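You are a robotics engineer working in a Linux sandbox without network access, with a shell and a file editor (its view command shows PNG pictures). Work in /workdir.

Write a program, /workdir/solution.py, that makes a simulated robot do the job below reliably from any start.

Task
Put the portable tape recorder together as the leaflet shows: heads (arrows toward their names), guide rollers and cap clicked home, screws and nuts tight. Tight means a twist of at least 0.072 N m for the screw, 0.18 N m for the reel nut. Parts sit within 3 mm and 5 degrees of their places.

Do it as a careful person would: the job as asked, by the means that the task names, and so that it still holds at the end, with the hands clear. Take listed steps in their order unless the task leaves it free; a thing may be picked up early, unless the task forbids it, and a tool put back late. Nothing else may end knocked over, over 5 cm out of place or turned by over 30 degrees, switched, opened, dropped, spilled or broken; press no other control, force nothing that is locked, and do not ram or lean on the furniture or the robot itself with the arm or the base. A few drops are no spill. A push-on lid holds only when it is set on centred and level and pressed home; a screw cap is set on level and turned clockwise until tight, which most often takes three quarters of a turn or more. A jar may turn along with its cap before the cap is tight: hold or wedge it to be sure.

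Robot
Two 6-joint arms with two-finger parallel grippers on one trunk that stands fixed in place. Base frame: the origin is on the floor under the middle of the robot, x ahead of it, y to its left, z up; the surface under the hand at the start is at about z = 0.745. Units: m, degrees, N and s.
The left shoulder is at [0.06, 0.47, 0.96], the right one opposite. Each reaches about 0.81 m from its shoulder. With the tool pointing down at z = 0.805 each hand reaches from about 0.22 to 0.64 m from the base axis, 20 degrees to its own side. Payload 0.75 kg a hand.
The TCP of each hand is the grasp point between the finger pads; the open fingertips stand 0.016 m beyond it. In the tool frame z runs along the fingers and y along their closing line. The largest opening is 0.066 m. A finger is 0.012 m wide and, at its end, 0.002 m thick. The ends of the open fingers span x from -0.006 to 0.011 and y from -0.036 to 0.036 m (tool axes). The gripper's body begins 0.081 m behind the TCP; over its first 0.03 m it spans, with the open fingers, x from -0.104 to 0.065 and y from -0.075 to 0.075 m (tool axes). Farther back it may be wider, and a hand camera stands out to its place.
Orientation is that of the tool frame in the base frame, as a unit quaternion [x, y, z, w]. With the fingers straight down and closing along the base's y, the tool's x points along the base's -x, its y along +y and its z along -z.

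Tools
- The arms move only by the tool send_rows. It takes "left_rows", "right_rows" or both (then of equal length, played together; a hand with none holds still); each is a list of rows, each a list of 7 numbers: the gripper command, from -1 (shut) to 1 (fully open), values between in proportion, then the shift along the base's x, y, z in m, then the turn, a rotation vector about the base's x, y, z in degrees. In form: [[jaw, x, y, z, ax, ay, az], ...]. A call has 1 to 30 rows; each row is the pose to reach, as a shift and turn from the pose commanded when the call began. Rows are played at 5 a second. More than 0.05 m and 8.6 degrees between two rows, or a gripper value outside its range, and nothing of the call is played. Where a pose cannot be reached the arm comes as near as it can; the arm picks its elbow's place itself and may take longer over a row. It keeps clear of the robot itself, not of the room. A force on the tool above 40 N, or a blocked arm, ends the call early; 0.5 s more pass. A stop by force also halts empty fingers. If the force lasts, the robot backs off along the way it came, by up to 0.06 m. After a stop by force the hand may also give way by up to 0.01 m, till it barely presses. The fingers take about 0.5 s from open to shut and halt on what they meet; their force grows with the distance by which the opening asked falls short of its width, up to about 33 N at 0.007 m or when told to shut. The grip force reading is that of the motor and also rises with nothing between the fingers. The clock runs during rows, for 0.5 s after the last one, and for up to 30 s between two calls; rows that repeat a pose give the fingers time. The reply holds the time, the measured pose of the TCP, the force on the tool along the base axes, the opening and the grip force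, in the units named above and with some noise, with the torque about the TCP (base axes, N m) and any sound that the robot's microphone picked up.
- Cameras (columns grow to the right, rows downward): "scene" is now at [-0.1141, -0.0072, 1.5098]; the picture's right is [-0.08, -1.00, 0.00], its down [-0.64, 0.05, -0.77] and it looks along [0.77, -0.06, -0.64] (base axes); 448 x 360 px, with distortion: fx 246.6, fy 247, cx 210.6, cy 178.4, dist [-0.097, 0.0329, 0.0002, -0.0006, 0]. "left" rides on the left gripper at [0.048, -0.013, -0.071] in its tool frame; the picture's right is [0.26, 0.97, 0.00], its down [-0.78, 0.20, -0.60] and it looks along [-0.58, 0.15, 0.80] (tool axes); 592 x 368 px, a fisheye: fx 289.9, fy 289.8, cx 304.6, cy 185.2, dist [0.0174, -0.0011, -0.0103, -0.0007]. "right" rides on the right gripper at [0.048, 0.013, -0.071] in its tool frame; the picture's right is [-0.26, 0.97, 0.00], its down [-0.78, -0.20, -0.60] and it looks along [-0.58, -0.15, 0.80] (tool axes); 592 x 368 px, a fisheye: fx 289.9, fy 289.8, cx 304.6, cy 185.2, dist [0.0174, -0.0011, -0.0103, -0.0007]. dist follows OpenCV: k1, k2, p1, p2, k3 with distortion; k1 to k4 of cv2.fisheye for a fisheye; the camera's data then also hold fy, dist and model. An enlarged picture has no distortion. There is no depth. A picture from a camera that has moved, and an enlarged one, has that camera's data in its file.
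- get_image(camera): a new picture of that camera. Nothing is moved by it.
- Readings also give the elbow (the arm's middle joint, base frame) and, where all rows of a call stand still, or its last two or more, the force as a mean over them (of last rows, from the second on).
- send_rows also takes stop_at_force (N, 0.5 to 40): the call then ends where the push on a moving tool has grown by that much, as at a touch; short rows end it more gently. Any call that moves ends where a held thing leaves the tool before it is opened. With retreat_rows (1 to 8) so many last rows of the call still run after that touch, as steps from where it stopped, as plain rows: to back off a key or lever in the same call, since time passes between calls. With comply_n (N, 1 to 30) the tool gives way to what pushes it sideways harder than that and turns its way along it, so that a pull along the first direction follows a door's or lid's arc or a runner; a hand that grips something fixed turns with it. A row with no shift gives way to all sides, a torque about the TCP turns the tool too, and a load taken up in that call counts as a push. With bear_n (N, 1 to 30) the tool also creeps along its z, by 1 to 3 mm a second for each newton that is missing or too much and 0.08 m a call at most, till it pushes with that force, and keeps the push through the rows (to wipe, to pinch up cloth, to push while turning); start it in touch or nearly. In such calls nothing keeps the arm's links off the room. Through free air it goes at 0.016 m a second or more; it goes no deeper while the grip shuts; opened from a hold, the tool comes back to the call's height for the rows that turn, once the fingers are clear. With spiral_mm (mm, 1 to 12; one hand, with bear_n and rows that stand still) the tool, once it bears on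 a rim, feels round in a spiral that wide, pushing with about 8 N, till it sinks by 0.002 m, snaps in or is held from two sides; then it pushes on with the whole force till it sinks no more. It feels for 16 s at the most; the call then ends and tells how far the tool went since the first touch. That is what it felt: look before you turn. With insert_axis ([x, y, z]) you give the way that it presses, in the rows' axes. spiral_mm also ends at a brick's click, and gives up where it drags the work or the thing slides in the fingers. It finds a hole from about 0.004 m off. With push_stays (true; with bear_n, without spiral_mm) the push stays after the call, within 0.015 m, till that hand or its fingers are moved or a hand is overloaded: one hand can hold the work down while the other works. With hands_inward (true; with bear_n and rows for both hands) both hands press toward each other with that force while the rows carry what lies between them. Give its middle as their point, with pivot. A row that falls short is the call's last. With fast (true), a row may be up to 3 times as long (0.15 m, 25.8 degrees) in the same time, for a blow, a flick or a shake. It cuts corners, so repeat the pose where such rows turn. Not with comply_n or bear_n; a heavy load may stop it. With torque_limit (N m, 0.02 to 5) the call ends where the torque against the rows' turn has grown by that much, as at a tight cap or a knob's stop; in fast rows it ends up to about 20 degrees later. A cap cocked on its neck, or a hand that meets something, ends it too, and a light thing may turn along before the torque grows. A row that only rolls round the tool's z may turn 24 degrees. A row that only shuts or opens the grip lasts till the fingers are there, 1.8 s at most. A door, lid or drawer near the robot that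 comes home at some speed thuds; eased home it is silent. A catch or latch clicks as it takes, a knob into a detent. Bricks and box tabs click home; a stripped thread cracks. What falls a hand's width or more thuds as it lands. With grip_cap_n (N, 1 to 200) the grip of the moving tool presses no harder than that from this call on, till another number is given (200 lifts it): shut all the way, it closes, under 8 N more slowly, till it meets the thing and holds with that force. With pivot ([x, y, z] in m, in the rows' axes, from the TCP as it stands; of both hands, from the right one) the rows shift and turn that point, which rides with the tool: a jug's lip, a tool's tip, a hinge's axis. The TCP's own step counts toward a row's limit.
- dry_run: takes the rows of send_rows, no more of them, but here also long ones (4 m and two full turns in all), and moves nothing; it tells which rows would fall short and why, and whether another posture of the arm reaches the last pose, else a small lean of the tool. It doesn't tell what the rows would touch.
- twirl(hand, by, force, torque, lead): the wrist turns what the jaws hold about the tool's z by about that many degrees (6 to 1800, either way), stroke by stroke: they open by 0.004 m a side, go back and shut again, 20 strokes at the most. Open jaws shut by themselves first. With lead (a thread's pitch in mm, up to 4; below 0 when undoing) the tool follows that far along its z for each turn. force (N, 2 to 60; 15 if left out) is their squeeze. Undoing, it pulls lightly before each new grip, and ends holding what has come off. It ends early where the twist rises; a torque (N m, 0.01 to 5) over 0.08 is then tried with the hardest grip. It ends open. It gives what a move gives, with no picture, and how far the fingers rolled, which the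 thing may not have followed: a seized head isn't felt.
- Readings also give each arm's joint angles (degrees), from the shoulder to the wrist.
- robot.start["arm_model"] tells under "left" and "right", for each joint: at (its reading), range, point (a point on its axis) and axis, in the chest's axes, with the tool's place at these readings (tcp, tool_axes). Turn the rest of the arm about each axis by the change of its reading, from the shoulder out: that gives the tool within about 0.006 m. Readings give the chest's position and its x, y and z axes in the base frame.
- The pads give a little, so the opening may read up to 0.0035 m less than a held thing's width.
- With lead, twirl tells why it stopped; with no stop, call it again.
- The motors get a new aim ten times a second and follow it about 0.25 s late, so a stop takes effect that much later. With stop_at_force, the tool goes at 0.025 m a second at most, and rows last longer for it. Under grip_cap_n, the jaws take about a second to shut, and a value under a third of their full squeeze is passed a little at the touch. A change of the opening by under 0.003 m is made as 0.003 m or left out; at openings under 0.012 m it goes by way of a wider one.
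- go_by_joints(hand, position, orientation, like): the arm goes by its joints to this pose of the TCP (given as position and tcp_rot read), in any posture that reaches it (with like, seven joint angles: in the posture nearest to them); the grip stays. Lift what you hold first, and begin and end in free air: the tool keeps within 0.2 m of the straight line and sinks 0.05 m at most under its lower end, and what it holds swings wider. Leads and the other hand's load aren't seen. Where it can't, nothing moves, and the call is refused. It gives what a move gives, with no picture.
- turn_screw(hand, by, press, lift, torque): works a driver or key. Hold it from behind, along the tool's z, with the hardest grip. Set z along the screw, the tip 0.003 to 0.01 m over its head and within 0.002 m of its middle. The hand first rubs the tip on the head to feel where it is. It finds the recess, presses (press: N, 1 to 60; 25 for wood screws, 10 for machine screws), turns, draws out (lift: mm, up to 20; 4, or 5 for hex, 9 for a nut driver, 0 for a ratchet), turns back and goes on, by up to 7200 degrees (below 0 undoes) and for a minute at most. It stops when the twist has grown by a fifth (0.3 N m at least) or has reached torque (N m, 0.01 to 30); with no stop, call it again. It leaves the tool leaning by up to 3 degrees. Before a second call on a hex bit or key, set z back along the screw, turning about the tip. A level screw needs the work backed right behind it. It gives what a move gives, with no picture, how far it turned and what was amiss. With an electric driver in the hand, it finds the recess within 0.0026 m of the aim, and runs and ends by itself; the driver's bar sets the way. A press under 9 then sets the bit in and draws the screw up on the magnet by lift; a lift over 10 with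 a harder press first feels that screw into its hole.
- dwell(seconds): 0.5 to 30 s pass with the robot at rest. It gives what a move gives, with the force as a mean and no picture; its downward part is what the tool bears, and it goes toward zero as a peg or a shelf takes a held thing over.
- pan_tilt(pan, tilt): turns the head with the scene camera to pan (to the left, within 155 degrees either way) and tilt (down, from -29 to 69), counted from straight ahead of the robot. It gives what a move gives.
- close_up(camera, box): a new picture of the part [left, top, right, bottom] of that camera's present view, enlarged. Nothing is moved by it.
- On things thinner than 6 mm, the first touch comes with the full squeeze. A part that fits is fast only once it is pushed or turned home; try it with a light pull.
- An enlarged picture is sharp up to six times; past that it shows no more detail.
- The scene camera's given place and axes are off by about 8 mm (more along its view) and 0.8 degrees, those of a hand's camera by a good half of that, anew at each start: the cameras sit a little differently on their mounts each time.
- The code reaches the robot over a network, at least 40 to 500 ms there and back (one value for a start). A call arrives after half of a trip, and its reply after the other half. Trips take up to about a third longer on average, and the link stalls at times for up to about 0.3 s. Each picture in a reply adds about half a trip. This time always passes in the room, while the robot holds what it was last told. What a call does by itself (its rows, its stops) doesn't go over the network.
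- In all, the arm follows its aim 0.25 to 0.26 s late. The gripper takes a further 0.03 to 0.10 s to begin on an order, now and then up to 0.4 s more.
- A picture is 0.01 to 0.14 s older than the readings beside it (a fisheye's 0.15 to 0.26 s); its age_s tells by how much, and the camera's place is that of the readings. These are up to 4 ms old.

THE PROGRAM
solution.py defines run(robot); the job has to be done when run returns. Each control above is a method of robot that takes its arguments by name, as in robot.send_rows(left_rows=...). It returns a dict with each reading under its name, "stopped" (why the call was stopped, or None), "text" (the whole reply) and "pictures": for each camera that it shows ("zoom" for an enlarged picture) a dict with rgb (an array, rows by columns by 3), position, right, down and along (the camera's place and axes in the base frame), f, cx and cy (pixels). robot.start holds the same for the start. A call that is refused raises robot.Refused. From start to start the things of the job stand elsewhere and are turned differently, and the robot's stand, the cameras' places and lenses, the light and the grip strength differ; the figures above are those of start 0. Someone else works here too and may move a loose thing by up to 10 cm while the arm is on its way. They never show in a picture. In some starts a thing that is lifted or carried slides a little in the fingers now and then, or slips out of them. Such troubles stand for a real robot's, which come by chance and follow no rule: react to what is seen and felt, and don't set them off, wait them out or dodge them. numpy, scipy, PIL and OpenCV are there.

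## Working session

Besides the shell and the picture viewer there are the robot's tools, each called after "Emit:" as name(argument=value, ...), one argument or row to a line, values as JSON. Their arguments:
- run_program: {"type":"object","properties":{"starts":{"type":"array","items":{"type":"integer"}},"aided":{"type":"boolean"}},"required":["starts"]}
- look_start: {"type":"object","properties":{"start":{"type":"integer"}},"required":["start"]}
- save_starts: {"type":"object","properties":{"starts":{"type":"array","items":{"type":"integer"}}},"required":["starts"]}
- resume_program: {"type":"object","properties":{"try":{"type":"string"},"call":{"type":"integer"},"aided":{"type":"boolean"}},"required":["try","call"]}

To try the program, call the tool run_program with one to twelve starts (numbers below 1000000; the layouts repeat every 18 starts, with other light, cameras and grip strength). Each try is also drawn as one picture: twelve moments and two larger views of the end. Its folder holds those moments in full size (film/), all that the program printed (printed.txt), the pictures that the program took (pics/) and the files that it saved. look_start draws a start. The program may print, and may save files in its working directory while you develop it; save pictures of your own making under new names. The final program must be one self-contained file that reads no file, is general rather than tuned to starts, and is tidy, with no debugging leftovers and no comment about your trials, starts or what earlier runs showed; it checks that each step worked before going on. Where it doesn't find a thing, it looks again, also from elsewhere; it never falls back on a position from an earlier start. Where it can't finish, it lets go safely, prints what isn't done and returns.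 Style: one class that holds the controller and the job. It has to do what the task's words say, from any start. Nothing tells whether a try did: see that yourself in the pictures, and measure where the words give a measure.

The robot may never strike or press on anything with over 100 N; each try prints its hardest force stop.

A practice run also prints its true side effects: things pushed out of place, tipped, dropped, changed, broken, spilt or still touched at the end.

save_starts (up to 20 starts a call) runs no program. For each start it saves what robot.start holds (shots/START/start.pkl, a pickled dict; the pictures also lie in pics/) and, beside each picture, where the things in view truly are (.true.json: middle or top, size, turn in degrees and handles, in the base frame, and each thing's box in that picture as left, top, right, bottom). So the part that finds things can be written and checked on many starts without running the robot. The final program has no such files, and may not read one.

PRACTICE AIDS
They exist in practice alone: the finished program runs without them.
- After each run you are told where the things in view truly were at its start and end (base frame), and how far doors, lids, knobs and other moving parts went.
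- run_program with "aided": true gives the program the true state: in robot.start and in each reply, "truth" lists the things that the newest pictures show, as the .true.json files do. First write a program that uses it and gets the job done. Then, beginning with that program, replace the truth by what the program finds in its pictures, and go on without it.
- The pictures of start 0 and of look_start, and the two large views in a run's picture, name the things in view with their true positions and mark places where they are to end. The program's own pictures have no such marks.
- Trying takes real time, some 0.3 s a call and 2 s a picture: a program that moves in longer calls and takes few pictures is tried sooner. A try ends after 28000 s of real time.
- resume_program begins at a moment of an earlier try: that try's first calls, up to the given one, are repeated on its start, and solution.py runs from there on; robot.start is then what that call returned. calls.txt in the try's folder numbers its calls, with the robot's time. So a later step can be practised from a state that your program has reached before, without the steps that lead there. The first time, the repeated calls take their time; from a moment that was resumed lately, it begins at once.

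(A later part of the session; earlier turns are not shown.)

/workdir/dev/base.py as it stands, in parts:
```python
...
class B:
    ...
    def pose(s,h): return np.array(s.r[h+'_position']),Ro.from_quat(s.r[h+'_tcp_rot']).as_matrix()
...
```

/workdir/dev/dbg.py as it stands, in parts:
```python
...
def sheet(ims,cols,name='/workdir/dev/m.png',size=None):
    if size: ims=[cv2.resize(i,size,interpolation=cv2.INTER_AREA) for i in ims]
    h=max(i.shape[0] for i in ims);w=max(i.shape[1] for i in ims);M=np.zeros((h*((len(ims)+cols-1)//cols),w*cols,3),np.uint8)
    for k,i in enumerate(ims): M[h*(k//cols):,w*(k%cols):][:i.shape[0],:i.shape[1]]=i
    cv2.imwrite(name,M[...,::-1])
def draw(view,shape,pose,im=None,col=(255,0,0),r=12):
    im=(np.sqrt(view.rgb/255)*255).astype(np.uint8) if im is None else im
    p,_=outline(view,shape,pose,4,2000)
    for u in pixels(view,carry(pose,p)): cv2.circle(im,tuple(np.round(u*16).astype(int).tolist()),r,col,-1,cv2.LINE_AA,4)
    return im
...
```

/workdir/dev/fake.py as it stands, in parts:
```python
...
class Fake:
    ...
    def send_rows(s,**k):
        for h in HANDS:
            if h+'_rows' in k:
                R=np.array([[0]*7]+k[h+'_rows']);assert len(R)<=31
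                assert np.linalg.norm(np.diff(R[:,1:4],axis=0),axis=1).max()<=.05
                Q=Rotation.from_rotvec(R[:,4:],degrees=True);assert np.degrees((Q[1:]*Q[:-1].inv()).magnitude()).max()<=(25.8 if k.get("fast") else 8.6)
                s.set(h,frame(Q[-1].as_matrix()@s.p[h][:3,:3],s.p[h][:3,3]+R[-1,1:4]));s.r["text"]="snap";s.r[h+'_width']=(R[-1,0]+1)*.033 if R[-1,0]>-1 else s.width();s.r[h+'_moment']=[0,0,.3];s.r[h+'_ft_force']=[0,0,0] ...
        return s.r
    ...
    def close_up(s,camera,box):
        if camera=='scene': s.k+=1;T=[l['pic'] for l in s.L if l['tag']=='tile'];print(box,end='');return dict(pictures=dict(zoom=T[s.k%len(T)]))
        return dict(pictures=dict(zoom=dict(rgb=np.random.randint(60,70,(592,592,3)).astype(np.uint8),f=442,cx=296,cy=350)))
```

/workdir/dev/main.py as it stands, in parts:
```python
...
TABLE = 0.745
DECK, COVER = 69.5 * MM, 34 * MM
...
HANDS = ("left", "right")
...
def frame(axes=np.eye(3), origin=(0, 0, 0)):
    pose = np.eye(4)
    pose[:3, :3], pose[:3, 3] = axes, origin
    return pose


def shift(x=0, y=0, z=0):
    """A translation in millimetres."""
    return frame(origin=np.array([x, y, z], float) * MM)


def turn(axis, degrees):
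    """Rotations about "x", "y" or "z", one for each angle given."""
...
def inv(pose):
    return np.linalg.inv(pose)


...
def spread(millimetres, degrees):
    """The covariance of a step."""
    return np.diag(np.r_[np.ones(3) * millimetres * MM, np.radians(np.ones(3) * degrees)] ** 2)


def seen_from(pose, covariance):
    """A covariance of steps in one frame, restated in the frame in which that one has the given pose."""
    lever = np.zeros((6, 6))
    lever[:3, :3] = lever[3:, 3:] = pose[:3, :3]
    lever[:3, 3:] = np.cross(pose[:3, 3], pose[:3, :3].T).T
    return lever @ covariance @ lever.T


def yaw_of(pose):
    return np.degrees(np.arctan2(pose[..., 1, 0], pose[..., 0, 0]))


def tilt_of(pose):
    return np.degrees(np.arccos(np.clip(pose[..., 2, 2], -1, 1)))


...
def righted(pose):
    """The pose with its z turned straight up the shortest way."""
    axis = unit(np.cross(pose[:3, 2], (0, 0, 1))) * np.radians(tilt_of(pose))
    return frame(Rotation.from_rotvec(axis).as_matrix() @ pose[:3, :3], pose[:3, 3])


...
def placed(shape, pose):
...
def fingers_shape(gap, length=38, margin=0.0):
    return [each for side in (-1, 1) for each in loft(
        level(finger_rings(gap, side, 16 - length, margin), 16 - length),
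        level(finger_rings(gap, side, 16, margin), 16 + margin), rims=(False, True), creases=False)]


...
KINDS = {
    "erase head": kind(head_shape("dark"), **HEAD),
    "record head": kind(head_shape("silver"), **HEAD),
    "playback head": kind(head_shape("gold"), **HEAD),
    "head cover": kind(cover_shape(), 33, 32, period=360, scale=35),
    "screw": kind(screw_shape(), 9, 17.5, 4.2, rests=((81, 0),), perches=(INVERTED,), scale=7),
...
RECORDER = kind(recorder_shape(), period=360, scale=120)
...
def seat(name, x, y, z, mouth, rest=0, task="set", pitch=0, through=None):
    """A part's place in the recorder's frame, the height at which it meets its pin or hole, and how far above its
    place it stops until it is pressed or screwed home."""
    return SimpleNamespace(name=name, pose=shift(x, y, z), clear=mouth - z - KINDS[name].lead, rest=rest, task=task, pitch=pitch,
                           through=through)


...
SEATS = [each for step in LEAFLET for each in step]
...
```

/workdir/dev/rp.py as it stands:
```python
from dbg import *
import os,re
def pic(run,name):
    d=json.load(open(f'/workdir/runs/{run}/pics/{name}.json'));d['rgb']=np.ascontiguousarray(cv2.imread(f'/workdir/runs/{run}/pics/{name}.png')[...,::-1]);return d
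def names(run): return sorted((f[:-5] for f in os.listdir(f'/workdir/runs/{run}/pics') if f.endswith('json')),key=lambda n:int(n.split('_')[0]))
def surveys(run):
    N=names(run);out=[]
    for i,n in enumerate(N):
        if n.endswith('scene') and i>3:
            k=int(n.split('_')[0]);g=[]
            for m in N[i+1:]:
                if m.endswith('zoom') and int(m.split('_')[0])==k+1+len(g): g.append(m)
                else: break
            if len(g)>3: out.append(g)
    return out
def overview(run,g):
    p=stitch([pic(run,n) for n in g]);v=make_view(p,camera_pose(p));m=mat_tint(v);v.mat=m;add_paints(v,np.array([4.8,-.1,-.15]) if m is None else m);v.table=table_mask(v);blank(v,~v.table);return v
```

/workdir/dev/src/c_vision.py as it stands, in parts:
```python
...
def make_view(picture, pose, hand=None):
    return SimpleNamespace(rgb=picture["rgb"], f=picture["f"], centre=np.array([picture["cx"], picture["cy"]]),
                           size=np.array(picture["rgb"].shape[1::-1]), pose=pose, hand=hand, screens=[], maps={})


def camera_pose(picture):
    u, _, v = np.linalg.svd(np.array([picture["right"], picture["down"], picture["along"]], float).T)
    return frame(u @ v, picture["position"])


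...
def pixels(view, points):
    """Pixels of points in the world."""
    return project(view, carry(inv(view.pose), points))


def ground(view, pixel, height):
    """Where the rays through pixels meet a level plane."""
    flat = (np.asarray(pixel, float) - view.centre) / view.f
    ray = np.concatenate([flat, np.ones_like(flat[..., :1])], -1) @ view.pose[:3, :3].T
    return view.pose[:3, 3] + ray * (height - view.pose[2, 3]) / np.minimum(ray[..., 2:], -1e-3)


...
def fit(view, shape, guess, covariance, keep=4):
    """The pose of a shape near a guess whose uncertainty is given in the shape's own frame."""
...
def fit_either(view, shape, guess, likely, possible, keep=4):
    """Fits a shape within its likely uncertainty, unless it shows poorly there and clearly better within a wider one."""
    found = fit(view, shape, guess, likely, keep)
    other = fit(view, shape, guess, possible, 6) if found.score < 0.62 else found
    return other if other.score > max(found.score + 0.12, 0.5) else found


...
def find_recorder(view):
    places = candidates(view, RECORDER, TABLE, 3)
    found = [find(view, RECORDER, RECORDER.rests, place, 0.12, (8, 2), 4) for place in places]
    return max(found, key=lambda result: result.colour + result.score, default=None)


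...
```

View /workdir/dev/m.png

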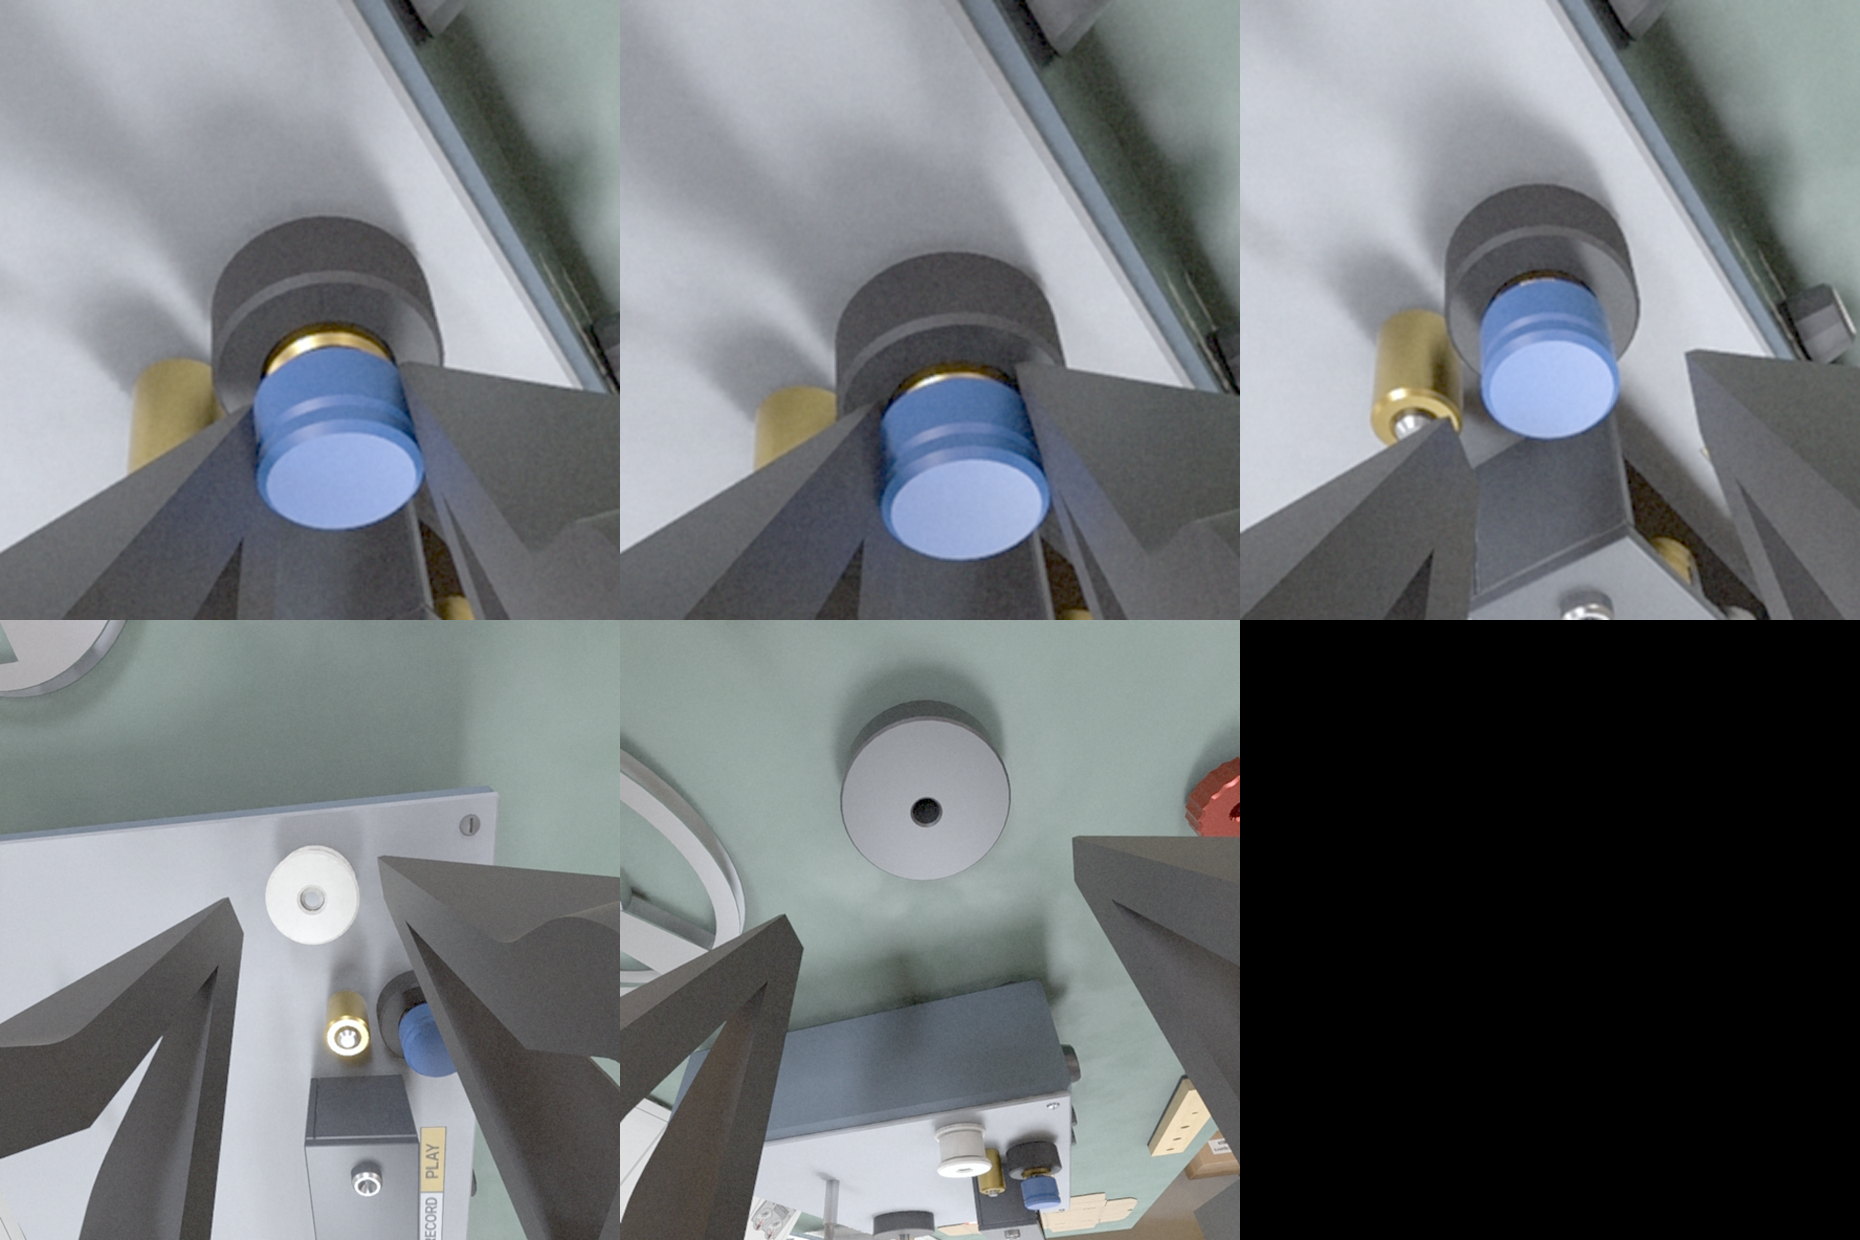

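```bash
cd /workdir/dev; cat harness.py; cat calls.py; grep -n -i "cap" ../runs/037_start279/log.txt | head -20
```

```text
"""dev only: logging wrappers round the program"""
import os,traceback,builtins,resource
from dbg import *
START=int(os.getcwd().split('start')[-1]) if 'start' in os.getcwd() else -1
F=open('log.txt','w') if START>=0 else sys.stdout
CALLS=[];N=[0];A=[None];FITS=[];VIEW=[None];LIMIT=dict(time=9e9,mishaps=99);MIS=[];TRUTH=[[]]
class Enough(Exception): pass
def say(*a):
    t=A[0].reply.get('time_s',0) if A[0] else 0
    print('%6.0f'%t,*[round(float(x),2) if isinstance(x,(float,np.floating)) else x.round(1) if isinstance(x,np.ndarray) and abs(x).max()>1 else x for x in a],file=F,flush=True)
def mmdeg(s): return (np.array(s)*[1e3,1e3,1e3,57.3,57.3,57.3]).round(1)
def save(im,tag):
    N[0]+=1;n=f'v{N[0]:03d}_{tag}.jpg'.replace(' ','_');cv2.imwrite(n,im[...,::-1],[1,85]);return n
def wrap(name,before=None,after=None,cls=None):
    cls=cls or main.Assembler;f=getattr(cls,name)
    def g(*a,**k):
        c=before(*a,**k) if before else None
        r=f(*a,**k)
        if after: after(c,r,*a,**k)
        return r
    setattr(cls,name,g)
def flush():
    v=VIEW[0]
    if v is not None: save(v.im,v.hand or 'head');VIEW[0]=None
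def keep(v,s,**k):
    pickle.dump(dict(jpg=cv2.imencode('.jpg',v.rgb[...,::-1],[1,98,cv2.IMWRITE_JPEG_SAMPLING_FACTOR,cv2.IMWRITE_JPEG_SAMPLING_FACTOR_444])[1],f=v.f,cx=v.centre[0],cy=v.centre[1],pose=v.pose,mats=s.mats,truth=TRUTH[0],things=[(t.name,t.pose,t.seat and SEATS_ID[id(t.seat)]+1,t is s.held,t.done) for t in s.things],**k),open('v%03d.pkl'%(N[0]+1),'wb'))
SEATS_ID={id(x):i for i,x in enumerate(SEATS)}
def _look(c,v,s,*a,**k):
    flush();v.im=(np.sqrt(v.rgb/255)*255).astype(np.uint8);VIEW[0]=v;say('look',v.hand,'-> v%03d'%(N[0]+1));del FITS[:]
    keep(v,s,tool=s.tool(v.hand),gap=s.gap(v.hand),rec=s.recorder())
def _over(c,v,s):
    flush();v.im=(np.sqrt(v.rgb/255)*255).astype(np.uint8);say('overview',v.size,'-> v%03d'%(N[0]+1));keep(v,s,err=None if s.seen is None else s.recorder()@inv(s.seen));N[0]+=1;v.n=N[0]
def _spot(c,r,s,v): say('  spot',FITS[-1][0].score,r[:3,3]*1e3,yaw_of(r));draw(v,RECORDER.shape,r,v.im)
def _list(c,r,s,v,first):
    for t in s.things:
        draw(v,t.kind.shape,s.pose_of(t),v.im,(0,255,0) if t.seat else (255,0,0));cv2.putText(v.im,t.name[:6],tuple(np.int32(pixels(v,s.pose_of(t)[:3,3])+(15,-15)).tolist()),0,.6,(255,255,0),2)
    cv2.imwrite('v%03d_head.jpg'%v.n,v.im[...,::-1]);cv2.imwrite('v%03d_floor.png'%v.n,np.uint8(np.dstack([(s.reliefs()[0]-TABLE).clip(0,.08)*3000,(s.floor>TABLE+MM)*128,s.bare*90]))[::-2,::-2])
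    say('SURVEY',len(s.things),'rec',s.recorder()[:3,3]*1e3,yaw_of(s.recorder()),'err',np.degrees(s.errors[0:6]),np.degrees(s.errors[12:18]),mmdeg(s.errors[30:]),'cpu',time.process_time(),'MB',resource.getrusage(0).ru_maxrss//1000)
def _things(c,r,v,wanted,height,*a): say('  things',height,' '.join(f'{n[:2]+n[-3:]}:{f.merit:.2f}' for n,f in r))
_fit=main.fit
def fit_(view,shape,guess,cov,keep=4):
    t=time.process_time();r=_fit(view,shape,guess,cov,keep);FITS.append((r,mmdeg(apart(guess,r.pose)),time.process_time()-t));return r
main.fit=fit_
def _n(*a,**k): return len(FITS)
def _obs(c,r,s,view,shape,predict,least):
    f,d,t=max(FITS[c:],key=lambda f:f[0].score);say('  rec' if len(shape)>5 else '  fingers',r,' '.join('%.2f'%f[0].score for f in FITS[c:]),f.points,d)
    draw(view,shape,view.pose@predict(s.errors),VIEW[0].im,(255,0,0) if r else (255,0,255),9)
_sr=main.Assembler.sight_resting
def sight_resting(s,view,thing):
    c,n=thing.pose.copy(),len(FITS)
    try: r=_sr(s,view,thing);return r
    except Mishap: r='NO';raise
    finally:
        fs=[f[0] for f in FITS[n:] if hasattr(f[0],'colour')];f=min(fs,key=lambda f:np.linalg.norm(f.pose[:3,3]-thing.pose[:3,3])) if r!='NO' else max(fs,key=lambda f:f.colour+.8*f.score)
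        say('  rest',thing.name,r,f.colour,f.score,'moved',(carry(f.pose,thing.kind.middle)-carry(c,thing.kind.middle))*1e3,'at',carry(f.pose,thing.kind.middle)*1e3,'tilt',tilt_of(f.pose));draw(view,thing.kind.shape,f.pose,view.im,(0,255,0),9)
def _held0(s,view,*a): return s.held.pose.copy(),len(FITS)
def _held(c,r,s,view,*a):
    h=s.held;g=h.kind.holds[0][:3,3];c,n=c
    say('  held',' '.join('%.2f'%f[0].score for f in FITS[n:]),'grip at',carry(h.pose,g)*1e3,'slid',(carry(h.pose,g)-carry(c,g))*1e3,np.degrees(rotvec(h.pose[:3,:3]@c[:3,:3].T)).round(1),'gap',s.gap(view.hand));draw(view,h.kind.shape,s.tool(view.hand)@h.pose,view.im,(0,255,0),9)
def _send0(s,hand,*a,**k):
    if s.reply['time_s']>LIMIT['time']: raise Enough
    return s.arms[hand].aim.copy(),s.joints(hand)
def _send(c,r,s,hand,aims,*a,**k):
    CALLS.append(dict(hand=hand,aim0=c[0],q0=c[1],aim=aims[-1] if len(aims) else c[0],n=len(aims),q=s.joints(hand),lead=s.arms[hand].rising.copy(),F=s.reply[hand+'_ft_force'],M=s.reply[hand+'_moment'],t=s.reply['time_s'],w=s.gap(hand),stopped=r,caller=[sys._getframe(i).f_code.co_name for i in range(2,7)]))
    if r: say('  !!',r[:130],CALLS[-1]['caller'])
def _settle0(s,*a,**k): return len(CALLS)
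def _settle(c,r,s,hand,goal,within,*a,**k): say('  settle',len(CALLS)-c,'calls, miss',s.tip_miss(hand,goal).round(1),'of',within,'Fz',s.reply[hand+'_ft_force'][2])
def _take0(s,thing,leg): say('TAKE',thing.name,leg.hand,'lean',leg.lean,'cost',leg.cost,'rise',leg.rise,'last',leg.last,'end',leg.end[:3,3]*1e3,round(yaw_of(leg.end)),round(tilt_of(leg.end)),'tilts',round(180-tilt_of(leg.start@leg.hold@leaning(0,leg.lean))),round(180-tilt_of(leg.end@leg.hold@leaning(0,leg.lean))),'cpu',time.process_time())
def _grip0(s,hand,gap):
    if gap==0 and VIEW[0] is not None and len(FITS)==1 and not hasattr(FITS[0][0],'colour') and s.leg: say('  second',FITS[0][0].score,FITS[0][1]);draw(VIEW[0],THINGS[s.leg.name].shape,FITS[0][0].pose,VIEW[0].im,(0,255,0),9)
def _grip(c,r,s,hand,gap,**k): say('  grip',gap,'->',s.gap(hand),s.reply[hand+'_gripper_force'])
CUR=[None]
def off(s,hand):
    P=inv(s.recorder())@s.tool(hand)@(s.held.pose if s.held else FINGERTIPS);return (P[:3,3]-CUR[0].pose[:3,3])*1e3,round(float(tilt_of(P)),1)
def _follow(c,r,s,hand,tools,gap=None,pushes=0,**k):
    who=sys._getframe(2).f_code.co_name
    if who in('slide','press','press_in','swing','set_home'): say('   ',who,len(tools),'push',round(float(np.max(pushes))),*off(s,hand),'F',np.round(s.reply[hand+'_ft_force']))
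    if who=='tighten':
        t=s.tool(hand);tw=(s.reply[hand+'_moment']+np.cross(t[:3,3]-(s.recorder()@CUR[0].pose)[:3,3],s.reply[hand+'_ft_force']))[2];say('    wind %.3f %.3f'%(tw,np.dot(s.reply[hand+'_moment'],-t[:3,2])),'lag',np.degrees(s.arms[hand].aim-s.joints(hand)).round(2),'gap',s.gap(hand),'h',s.height_of(s.thing_on(CUR[0])),'F',np.round(s.reply[hand+'_ft_force']),'TQ %.3f'%k['torque_limit'] if r and 'torque' in r else '')
def _creep0(s,hand,goal,*a): return len(CALLS),s.tip_miss(hand,goal).round(1)
def _creep(c,r,s,hand,goal,*a):
    if sys._getframe(2).f_code.co_name!='settle': say('    creep',r,len(CALLS)-c[0],*c[1],'|',*off(s,hand),'F',np.round(s.reply[hand+'_ft_force']))
def _nudge(c,r,s,hand,goal,**k):
    if sys._getframe(2).f_code.co_name=='ease': say('    ease',*off(s,hand),'miss',s.tip_miss(hand,goal).round(1),'F',np.round(s.reply[hand+'_ft_force']))
def _ease(c,r,s,hand,seat,goal): say('  EASE',r,s.height_above(hand,goal),'rest',seat.rest,'clear',seat.clear)
def _measure(c,r,s,view,t):
    f=min(FITS[c:],key=lambda f:np.linalg.norm(f[0].pose-s.pose_of(t)))[0] if r else max(FITS[c:],key=lambda f:f[0].score)[0];rec=[x for x in TRUTH[0] if 'tape' in x['name']]
    near=[x for x in TRUTH[0] if x['name']==t.name and np.linalg.norm(np.array(x['centre'])-(s.recorder()@t.seat.pose)[:3,3])<.05]
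    say('  MEASURE',t.name,r,f.score,((t.pose-t.seat.pose)[:3,3]*1e3).round(1),'yaw',yaw_of(t.pose),'tilt',tilt_of(t.pose),'truth',[(round((x['centre'][2]-TABLE-DECK-t.seat.pose[2,3]-t.kind.middle[2])*1e3,1),float(wrapped(x['yaw']-rec[0]['yaw'])) if rec else None,x.get('tilt')) for x in near])
    draw(view,t.kind.shape,f.pose,view.im,(0,255,0) if r else (255,0,255),9)
def _adv0(s,seat): CUR[0]=seat;say('=====',seat.name,SEATS_ID[id(seat)],'finish' if s.thing_on(seat) else 'insert');dump(s)
def _stroke(c,r,s,t,pose,pen): say('STROKE',r.hand,r.by,'cost',r.cost,'tilt',180-tilt_of(pose@r.grasp))
def tell(*a):
    say('MISHAP' if sys.exc_info()[0] else 'PRINT',*a);builtins.print(*a)
    if sys.exc_info()[0]:
        say('   in',[f.name for f in traceback.extract_tb(sys.exc_info()[2]) if f.name!='g'] if sys.exc_info()[0] is Mishap else traceback.format_exc());MIS.append(a[0].split(':')[0])
        if MIS.count(MIS[-1])>=LIMIT['mishaps']: raise Enough
def _side(c,r,view,pose): say('  SIDE',r,'was',round(yaw_of(pose)),'truth',[x['yaw'] for x in TRUTH[0] if x['name']=='head cover'])
def _play0(s,paths,**k): return {h:s.tool(h) for h in paths}
def _play(c,r,s,paths,**k):
    if len(paths)>1: say('TOW',r,*[x for h in paths for x in(h,((s.tool(h)-c[h])[:3,3]*1e3).round(1),'of',((paths[h][-1]-paths[h][0])[:3,3]*1e3).round(),np.round(s.reply[h+'_ft_force']),s.gap(h))])
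def _berth(c,r,s): say('BERTH',*((None,) if r is None else (r[:3,3]*1e3,yaw_of(r))))
def install():
    wrap('nudge',None,_nudge);wrap('ease',None,_ease);wrap('play',_play0,_play);wrap('berth',None,_berth)
    wrap('closed_side',None,_side,main)
    main.Assembler.sight_resting=sight_resting;main.print=tell;wrap('find_things',None,_things,main)
    for n,b,a in (('look',None,_look),('overview',None,_over),('spot_recorder',None,_spot),('list_things',None,_list),('observe',_n,_obs),('sight_held',_held0,_held),('send',_send0,_send),('settle',_settle0,_settle),('take',_take0,None),('grip',_grip0,_grip),('follow',None,_follow),('creep',_creep0,_creep),('measure',_n,_measure),('advance',_adv0,None),('plan_stroke',None,_stroke)): wrap(n,b,a)
class Counting:
    def __init__(s,robot): s.r=robot;s.n=0;s.start=robot.start;s.Refused=getattr(robot,'Refused',KeyError)
    def __getattr__(s,name):
        f=getattr(s.r,name)
        def g(**k):
            try: r=f(**k)
            except s.Refused as e: say('  REFUSED',name,str(e)[:200]);raise
            s.n+=1
            if r.get('truth') and r.get('pictures'): TRUTH[0]=r['truth']
            if name in('send_rows','go_by_joints'):
                extra=[l[:170] for l in r.get('text','').split('\n') if l and not l.startswith(('time_s','left_','right_','chest','head pan','left joints allow','right joints allow','stopped in','stops so far','truth'))]
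                if extra: say('  ##',s.n,extra)
            return r
        return g
def dump(s):
    d={k:v for k,v in s.__dict__.items() if k not in('robot','floor','bare','reply','things','held','offered')};d['bare']=cv2.imencode('.png',np.uint8(s.bare))[1];d['floor']=cv2.imencode('.png',np.uint8(((s.floor-TABLE)*1e3).round().clip(0,255)))[1]
    d['things']=[dict(t.__dict__,kind=None,seat=t.seat and SEATS_ID[id(t.seat)]+1) for t in s.things]
    pickle.dump(d,open('state%04d.pkl'%s.robot.n,'wb'));say('state at call',s.robot.n)
def restore(s,path):
    d=pickle.load(open(path,'rb'));s.__dict__.update(d);s.bare=cv2.imdecode(d['bare'],0)>0;s.floor=np.float32(cv2.imdecode(d['floor'],0)*MM+TABLE);s.held=s.offered=None
    if hasattr(s,'robot'): s.robot.n=int(path[-8:-4])
    s.things=[SimpleNamespace(**dict(t,kind=THINGS[t['name']],seat=t['seat'] and SEATS[t['seat']-1])) for t in d['things']]
def guarded(job):
    def run(robot):
        install();robot=Counting(robot);s=A[0]=main.Assembler(robot)
        try: job(s)
        except Enough: say('ENOUGH')
        except Exception: say('CRASH',traceback.format_exc())
        flush();pickle.dump(CALLS,open('calls.pkl','wb'));say('END',sum(t.done for t in s.things),'done; mishaps',len(MIS),'cpu',time.process_time(),'MB',resource.getrusage(0).ru_maxrss//1000)
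    return run
def only(indices): main.LEAFLET=[x for x in ([s for s in step if SEATS_ID[id(s)] in indices] for step in LEAFLET) if x]
from dbg import *
C=pickle.load(open('/workdir/runs/'+sys.argv[1]+'/calls.pkl','rb'));a,b=map(float,sys.argv[2:4])
for c in C:
    if a<=c['t']<=b:
        h=c['hand'];print('%.0f'%c['t'],c['caller'][0][:6],c['n'],'q',np.degrees(c['q']).round(1),'lag',np.degrees(c['aim']-c['q']).round(1),'p',(tool_at(h,c['q'])[:3,3]*1e3).round(1),np.round(c['F']),c['stopped'] or '')
23:    72   things 0.74 block:1.41 hever:1.42 emeel:1.48 emeel:1.47 reble:1.51 reble:1.45 scver:1.25 caeve:1.31 guler:1.40 piler:1.29 renut:1.31 renut:1.27 rocap:1.33 screw:1.28 plead:1.33 eread:1.26 guler:1.25 reead:1.22 screw:1.19
159:   356   things 0.74 block:1.40 hever:1.41 emeel:1.48 emeel:1.46 reble:1.51 reble:1.45 scver:1.23 caeve:1.32 guler:1.41 piler:1.32 renut:1.30 rocap:1.34 screw:1.28 plead:1.28 renut:1.26 screw:1.24 guler:1.23
224:   451   things 0.74 scver:1.25 block:1.40 hever:1.42 emeel:1.48 emeel:1.47 reble:1.51 reble:1.46 caeve:1.32 guler:1.41 piler:1.33 renut:1.30 rocap:1.34 screw:1.29 renut:1.26 screw:1.25 guler:1.23
239:   486   things 0.74 scver:1.26 block:1.40 hever:1.41 emeel:1.48 emeel:1.47 reble:1.50 reble:1.45 caeve:1.30 guler:1.40 piler:1.33 renut:1.30 rocap:1.34 screw:1.29 renut:1.26 screw:1.25 guler:1.23
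263:   531   things 0.74 block:1.40 hever:1.42 emeel:1.48 emeel:1.47 reble:1.51 reble:1.45 scver:1.24 caeve:1.30 guler:1.40 piler:1.32 renut:1.30 rocap:1.35 screw:1.29 renut:1.26 screw:1.26 guler:1.25
345:   699   things 0.74 block:1.40 hever:1.42 emeel:1.48 emeel:1.47 reble:1.51 reble:1.45 scver:1.26 caeve:1.30 guler:1.40 piler:1.32 renut:1.30 rocap:1.34 screw:1.30 renut:1.26 guler:1.24 screw:1.24
```

```bash
cd /workdir/runs; grep -h "MEASURE roller cap" 0[23]*_start*/log.txt | cut -c1-160 | tail -70; echo; grep -h "MEASURE guide roller" 03*_start*/log.txt | cut -c1-160 | tail -40
```

```text
   352   MEASURE roller cap True 0.75 [-0.4  0.   1.5] yaw 0.22 tilt 5.14 truth [(np.float64(0.6), -82.0, 0)]
   240   MEASURE roller cap True 0.84 [0.4 0.1 0.8] yaw 0.14 tilt 0.34 truth [(np.float64(0.6), 166.0, 0)]
   354   MEASURE roller cap True 0.96 [0.2 0.  0.3] yaw -0.28 tilt 0.59 truth [(np.float64(0.6), 47.0, 0)]
  1343   MEASURE roller cap True 0.91 [-0.2  0.2  0.5] yaw 0.46 tilt 1.05 truth []
  1228   MEASURE roller cap True 0.83 [-0.1 -0.7  0.8] yaw -0.45 tilt 0.48 truth []
  1370   MEASURE roller cap True 0.92 [-0.1 -0.   0.3] yaw 0.07 tilt 0.61 truth []
  1332   MEASURE roller cap True 0.96 [ 0.  -0.1  1.3] yaw 0.1 tilt 0.4 truth []
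  1466   MEASURE roller cap True 0.79 [ 0.3 -0.   1.1] yaw -0.17 tilt 2.77 truth []
  1278   MEASURE roller cap True 0.95 [-0.   0.2  0.6] yaw 0.44 tilt 0.97 truth []
  1270   MEASURE roller cap True 0.93 [0.1 0.1 0. ] yaw -0.52 tilt 0.35 truth []
  1525   MEASURE roller cap True 0.97 [0.  0.  0.2] yaw 0.05 tilt 0.43 truth []
  1728   MEASURE roller cap True 0.89 [-0.1  0.3  0.4] yaw 0.92 tilt 0.56 truth []
  1371   MEASURE roller cap True 0.8 [ 0.3 -0.4  0.7] yaw 0.77 tilt 0.64 truth []
  2511   MEASURE roller cap True 0.91 [0.  0.1 0.4] yaw 0.29 tilt 0.55 truth []
  1276   MEASURE roller cap True 0.94 [ 0.3 -0.   0.6] yaw 0.14 tilt 0.34 truth []
  1504   MEASURE roller cap True 0.89 [-0.3  0.   0.6] yaw 0.46 tilt 1.07 truth []
  1576   MEASURE roller cap True 0.91 [-0.2  0.2  0.1] yaw 0.05 tilt 0.31 truth []
  1447   MEASURE roller cap True 0.97 [0.1 0.1 1. ] yaw 0.25 tilt 0.47 truth []
  1852   MEASURE roller cap True 0.77 [-0.2  0.1  1.1] yaw 0.05 tilt 0.3 truth []
  1604   MEASURE roller cap True 0.95 [0.3 0.  0.6] yaw 0.69 tilt 0.13 truth []
  1512   MEASURE roller cap True 0.95 [0.1 0.1 0.8] yaw 0.11 tilt 0.61 truth []
  2360   MEASURE roller cap True 0.88 [-0.3  0.2  0.6] yaw -0.17 tilt 0.52 truth []
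  1365   MEASURE roller cap True 0.95 [ 0.1 -0.1  1.3] yaw -0.71 tilt 0.37 truth []
  1926   MEASURE roller cap True 0.95 [ 0.4 -0.1  0.5] yaw -0.32 tilt 0.52 truth []
  1225   MEASURE roller cap True 0.96 [0.1 0.  0.3] yaw 0.06 tilt 0.77 truth []
  1416   MEASURE roller cap True 0.82 [-0.4  0.2  0.4] yaw 0.42 tilt 0.84 truth []
  1646   MEASURE roller cap True 0.91 [-0.4  0.1  0.4] yaw 0.42 tilt 0.47 truth []
  1515   MEASURE roller cap True 0.91 [-0.4 -0.2  0.8] yaw 0.04 tilt 0.65 truth []
  1418   MEASURE roller cap True 0.97 [-0.   0.   0.4] yaw -0.34 tilt 0.46 truth []
  1539   MEASURE roller cap True 0.93 [-0.3  0.1  0.4] yaw 0.15 tilt 0.76 truth []
  1579   MEASURE roller cap True 0.95 [0.2 0.1 0.5] yaw 0.08 tilt 0.23 truth []
  1631   MEASURE roller cap True 0.8 [-0.1  0.   1.4] yaw 0.17 tilt 0.73 truth []
  1562   MEASURE roller cap True 0.95 [ 0.2 -0.   0.2] yaw 0.01 tilt 0.87 truth []
  1520   MEASURE roller cap True 0.87 [-0.2  0.2  0.4] yaw 0.97 tilt 0.46 truth []
  1375   MEASURE roller cap True 0.89 [-0.4 -0.   0.2] yaw -0.71 tilt 0.87 truth []
  1558   MEASURE roller cap True 0.93 [0.1 0.1 0.4] yaw -0.23 tilt 0.9 truth []
  1455   MEASURE roller cap True 0.97 [0.4 0.2 0.7] yaw -0.32 tilt 0.41 truth []
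  1598   MEASURE roller cap True 0.93 [-0.   0.1  0.3] yaw -0.29 tilt 0.33 truth []
  1677   MEASURE roller cap True 0.93 [-0.1 -0.1  1.2] yaw -0.24 tilt 0.77 truth []
  1545   MEASURE roller cap True 0.83 [ 0.2 -0.6  0.9] yaw -0.6 tilt 0.91 truth []

  1751   MEASURE guide roller True 0.93 [ 0.1 -0.1  1.1] yaw 0.9 tilt 0.42 truth []
  1600   MEASURE guide roller True 0.89 [-0.9 -0.1  0.6] yaw -0.33 tilt 0.4 truth []
  2439   MEASURE guide roller True 0.93 [0.1 0.1 1.1] yaw 0.37 tilt 0.22 truth []
  2516   MEASURE guide roller True 0.86 [-0.4 -0.2  0.1] yaw -0.0 tilt 0.58 truth []
  1414   MEASURE guide roller True 0.71 [-0.2 -0.1  2.2] yaw 0.36 tilt 0.62 truth []
  1475   MEASURE guide roller True 0.84 [ 0.  -0.2  0.6] yaw -0.44 tilt 0.29 truth []
  2000   MEASURE guide roller True 0.84 [ 0.1 -0.   0.3] yaw -0.29 tilt 0.59 truth []
  2092   MEASURE guide roller True 0.92 [0.8 0.1 0.7] yaw -0.16 tilt 0.52 truth []
  1288   MEASURE guide roller True 0.85 [-0.  -0.1  0.8] yaw -0.05 tilt 0.46 truth []
  1351   MEASURE guide roller True 0.82 [0.1 0.  1. ] yaw 0.35 tilt 0.44 truth []
  1463   MEASURE guide roller True 0.92 [ 0.  -0.2  1. ] yaw 0.23 tilt 0.6 truth []
  1525   MEASURE guide roller True 0.84 [ 0.  -0.2  0.1] yaw -0.05 tilt 0.31 truth []
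  1716   MEASURE guide roller True 0.9 [ 0.1 -0.1  1. ] yaw -0.37 tilt 0.31 truth []
  1791   MEASURE guide roller True 0.91 [-0.1  0.   0.4] yaw 0.38 tilt 0.19 truth []
  1575   MEASURE guide roller True 0.89 [ 0.1 -0.   1.3] yaw 0.14 tilt 0.27 truth []
  1644   MEASURE guide roller True 0.9 [0.2 0.1 0.6] yaw -0.27 tilt 0.52 truth []
  1493   MEASURE guide roller True 0.88 [-0.1 -0.   0.9] yaw -0.02 tilt 0.77 truth []
  1570   MEASURE guide roller True 0.93 [-0.3 -0.4 -0.5] yaw 0.13 tilt 0.22 truth []
  1586   MEASURE guide roller True 0.9 [ 0.  -0.1  0.5] yaw 0.39 tilt 0.25 truth []
  1662   MEASURE guide roller True 0.93 [-0.3  0.2 -0.2] yaw -0.45 tilt 0.4 truth []
  1637   MEASURE guide roller True 0.89 [ 0.1 -0.1  1.1] yaw -0.19 tilt 0.43 truth []
  1719   MEASURE guide roller True 0.93 [-0.2  0.2 -0.2] yaw -0.02 tilt 0.57 truth []
  1715   MEASURE guide roller True 0.89 [-0.  -0.1  1.2] yaw 0.11 tilt 0.43 truth []
  1770   MEASURE guide roller True 0.92 [-0.5 -0.   0.8] yaw 0.19 tilt 0.58 truth []
  1636   MEASURE guide roller True 0.83 [0.4 0.2 0.3] yaw 0.19 tilt 0.52 truth []
  1695   MEASURE guide roller True 0.91 [ 0.  -0.3  0.7] yaw 0.4 tilt 0.52 truth []
  1584   MEASURE guide roller True 0.9 [-0.  -0.1  1.1] yaw -0.15 tilt 0.39 truth []
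  1647   MEASURE guide roller True 0.9 [0.  0.1 0.3] yaw -0.4 tilt 0.36 truth []
  1428   MEASURE guide roller True 0.89 [-0.3 -0.1  1.6] yaw -0.04 tilt 0.34 truth []
  1484   MEASURE guide roller True 0.86 [ 0.  -0.2  0.7] yaw -0.13 tilt 0.27 truth []
  1650   MEASURE guide roller True 0.84 [-0.2 -0.6  0.9] yaw -0.43 tilt 0.72 truth []
  1722   MEASURE guide roller True 0.9 [ 0.1 -0.1  0.7] yaw 0.08 tilt 0.48 truth []
  1518   MEASURE guide roller True 0.88 [0.2 0.  0.3] yaw 0.25 tilt 0.58 truth []
  1570   MEASURE guide roller True 0.93 [-0.4 -0.1  0. ] yaw -0.28 tilt 0.35 truth []
  1669   MEASURE guide roller True 0.91 [-0.1 -0.   1.2] yaw 0.11 tilt 0.54 truth []
  1728   MEASURE guide roller True 0.94 [-0.4  0.   0. ] yaw -0.33 tilt 0.52 truth []
  1748   MEASURE guide roller True 0.87 [-0.2 -0.2  1.5] yaw -0.28 tilt 0.2 truth []
  1816   MEASURE guide roller True 0.91 [-0.1  0.1  0.2] yaw -0.01 tilt 0.28 truth []
  1597   MEASURE guide roller True 0.91 [ 0.  -0.2  0.7] yaw 0.48 tilt 0.74 truth []
  1657   MEASURE guide roller True 0.88 [ 0.   0.1 -0.1] yaw 0.04 tilt 0.27 truth []
```

View /workdir/runs/038_start295/film.png

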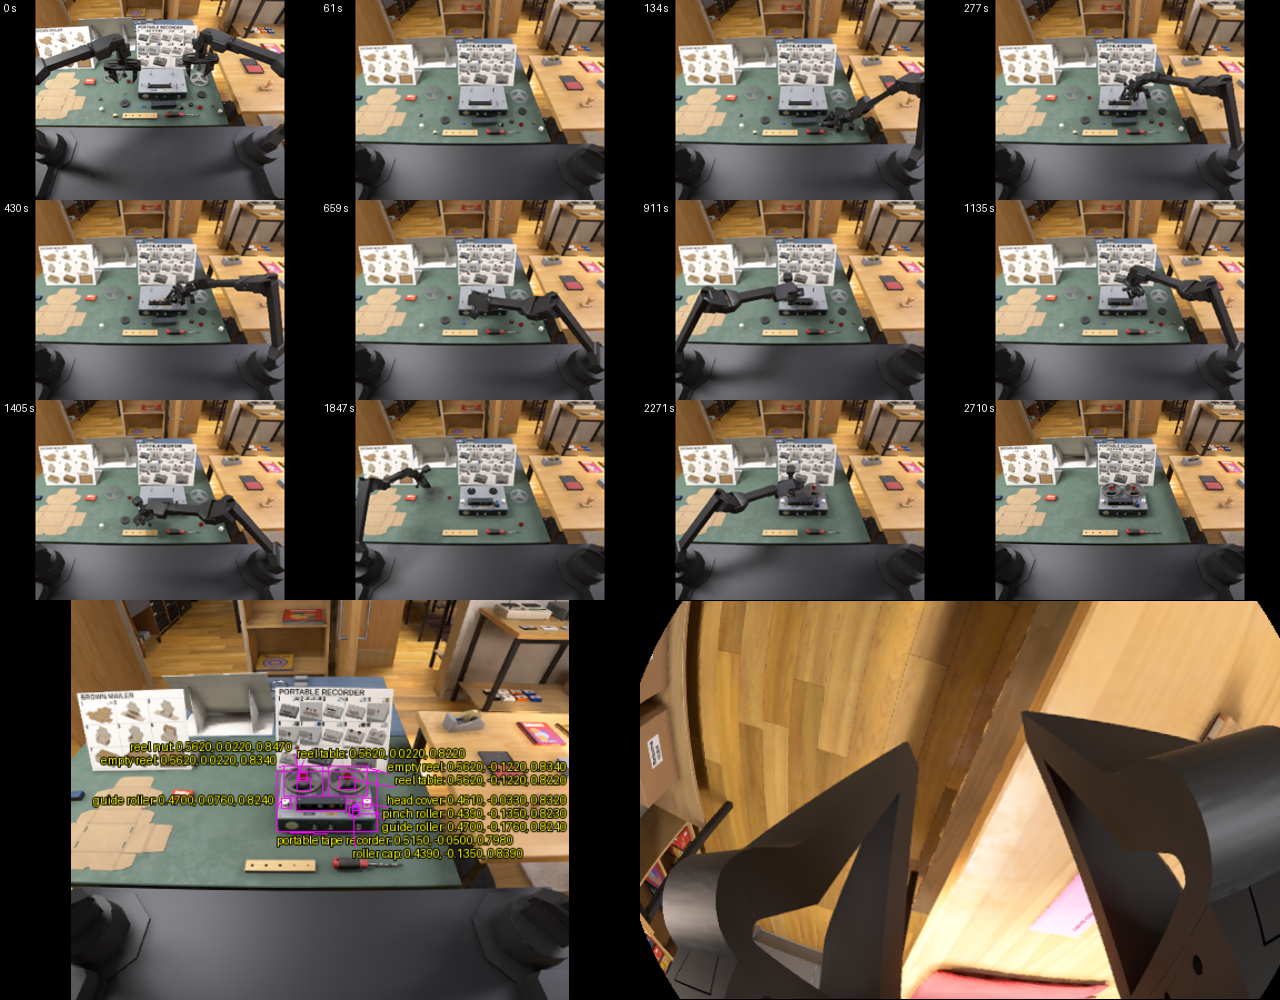

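```bash
cd /workdir/dev; cat > t_rev.py <<'EOF'
from rp import *
def sighted(run,n,rec,gap,hand='right'):
    p=pic(run,n+'_zoom');best=None
    for hand in HANDS:
        v=make_view(p,camera_pose(p),hand)
        s=1 if hand=='right' else -1
        mount=frame(np.array([[-.26*s,.97,0],[-.78,-.2*s,-.6],[-.58,-.15*s,.8]]).T,(.048,.013*s,-.071));u,_,w=np.linalg.svd(mount[:3,:3]);mount[:3,:3]=u@w
        v.screens=placed(fingers_shape(gap,75,1.5),v.pose@inv(mount))
        cov=seen_from(inv(rec)@v.pose@shift(z=90),spread(7,3))
        f=fit(v,RECORDER.shape,rec,cov,12);f=fit(v,RECORDER.shape,f.pose,seen_from(inv(rec)@v.pose@shift(z=90),spread(3,1.5)),6)
        if not best or f.score>best[0].score: best=f,v
    f,v=best;c=rec@inv(f.pose);v.pose=c@v.pose;v.screens=placed(v.screens,c);return v,f.score
def meas(v,rec,seat,im):
    part=KINDS[seat.name];d=spread((0.5,0.5,2),(2,2,5));f=fit_either(v,part.shape,rec@seat.pose,d,d)
    P=inv(rec@seat.pose)@f.pose;draw(v,part.shape,f.pose,im,(0,255,0),9);return f'{seat.name} s{f.score:.2f} n{f.points} {(P[:3,3]*1e3).round(1)} yaw {yaw_of(P):.1f} tilt {tilt_of(P):.1f}'
if __name__=='__main__':
    ims=[]
    rec=frame(origin=(.520,-.05,TABLE+DECK))@turn('z',-90)
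    for n,gap in (('823',17),('834',27),('963',34),('1019',66)):
        v,s=sighted('038_start295',n,rec,gap);im=draw(v,RECORDER.shape,rec,r=8);print(n,round(s,2),meas(v,rec,SEATS[8],im));ims.append(im)
    run='038_start292';S=surveys(run);print([g[0] for g in S])
    o=overview(run,S[-1]);rec=find_recorder(o).pose;rec=frame(righted(rec)[:3,:3],ground(o,pixels(o,rec[:3,3]),TABLE+DECK));print(rec[:3,3],yaw_of(rec))
    for n,gap in (('336',27),('427',17),('465',66),('661',17),('702',27)):
        v,s=sighted(run,n,rec,gap);im=draw(v,RECORDER.shape,rec,r=8);print(n,round(s,2),meas(v,rec,SEATS[0],im), meas(v,rec,SEATS[1],im) if n>'6' else '');ims.append(im)
    sheet(ims,3)
EOF
python3 t_rev.py
```

```text
823 0.48 roller cap s0.93 n107 [0.1 0.1 1. ] yaw 0.1 tilt 2.8
834 0.46 roller cap s0.93 n113 [ 0.1 -0.   1.4] yaw -0.1 tilt 0.6
963 0.52 roller cap s0.00 n0 [0. 0. 0.] yaw 0.0 tilt 0.0
1019 0.45 roller cap s0.79 n56 [-0.   0.2  3.1] yaw -0.1 tilt 0.4
['183_zoom', '221_zoom', '469_zoom']
[ 0.53 -0.06  0.81] 82.2906693963795
336 0.84 erase head s0.95 n171 [-0.1  0.   0.9] yaw 0.5 tilt 0.1 
427 0.79 erase head s0.89 n112 [0.1 0.  2. ] yaw 0.2 tilt 0.4 
465 0.87 erase head s0.90 n124 [ 0.4 -0.4  1.2] yaw -7.5 tilt 5.1 
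661 0.73 erase head s0.70 n30 [-0.   0.2  0.8] yaw 0.3 tilt 1.0 record head s0.86 n60 [-0.1  0.1  1. ] yaw 0.5 tilt 0.4
702 0.81 erase head s0.78 n180 [ 0.1 -0.5  1.6] yaw -7.0 tilt 2.3 record head s0.92 n174 [-0.1  0.   0.7] yaw 0.6 tilt 0.5
```

```bash
cd /workdir; cmp solution.py dev/main_038.py && cat > solution.py <<'EOF'
def run(robot):
    def tell(tag, r):
        t = robot.close_up(camera="right", box=[140, 0, 470, 330]).get("truth", [])
        print(tag, [l for l in r["text"].split("\n") if "heard" in l], r["stopped"], r["right_position"], r["right_ft_force"],
              [(x["name"], x["centre"], x.get("tilt")) for x in t if x["name"] in ("roller cap", "pinch roller")])
    tell("start", robot.start)
    tell("shut", robot.send_rows(right_rows=[[-0.95, 0, 0, 0, 0, 0, 0]] * 3))
    r = robot.send_rows(right_rows=[[-0.95, 0, 0, -0.003 * i, 0, 0, 0] for i in range(1, 6)])
    tell("down", r)
    for k in range(12):
        r = robot.send_rows(right_rows=[[-0.95, 0, 0, -0.004, 0, 0, 0]] * 2)
        tell(k, r)
        if r["stopped"] or r["right_ft_force"][2] > 26:
            break
    tell("up", robot.send_rows(right_rows=[[-0.95, 0, 0, 0.02, 0, 0, 0], [-0.95, 0, 0, 0.05, 0, 0, 0]]))
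EOF
```

```text
(no output)
```

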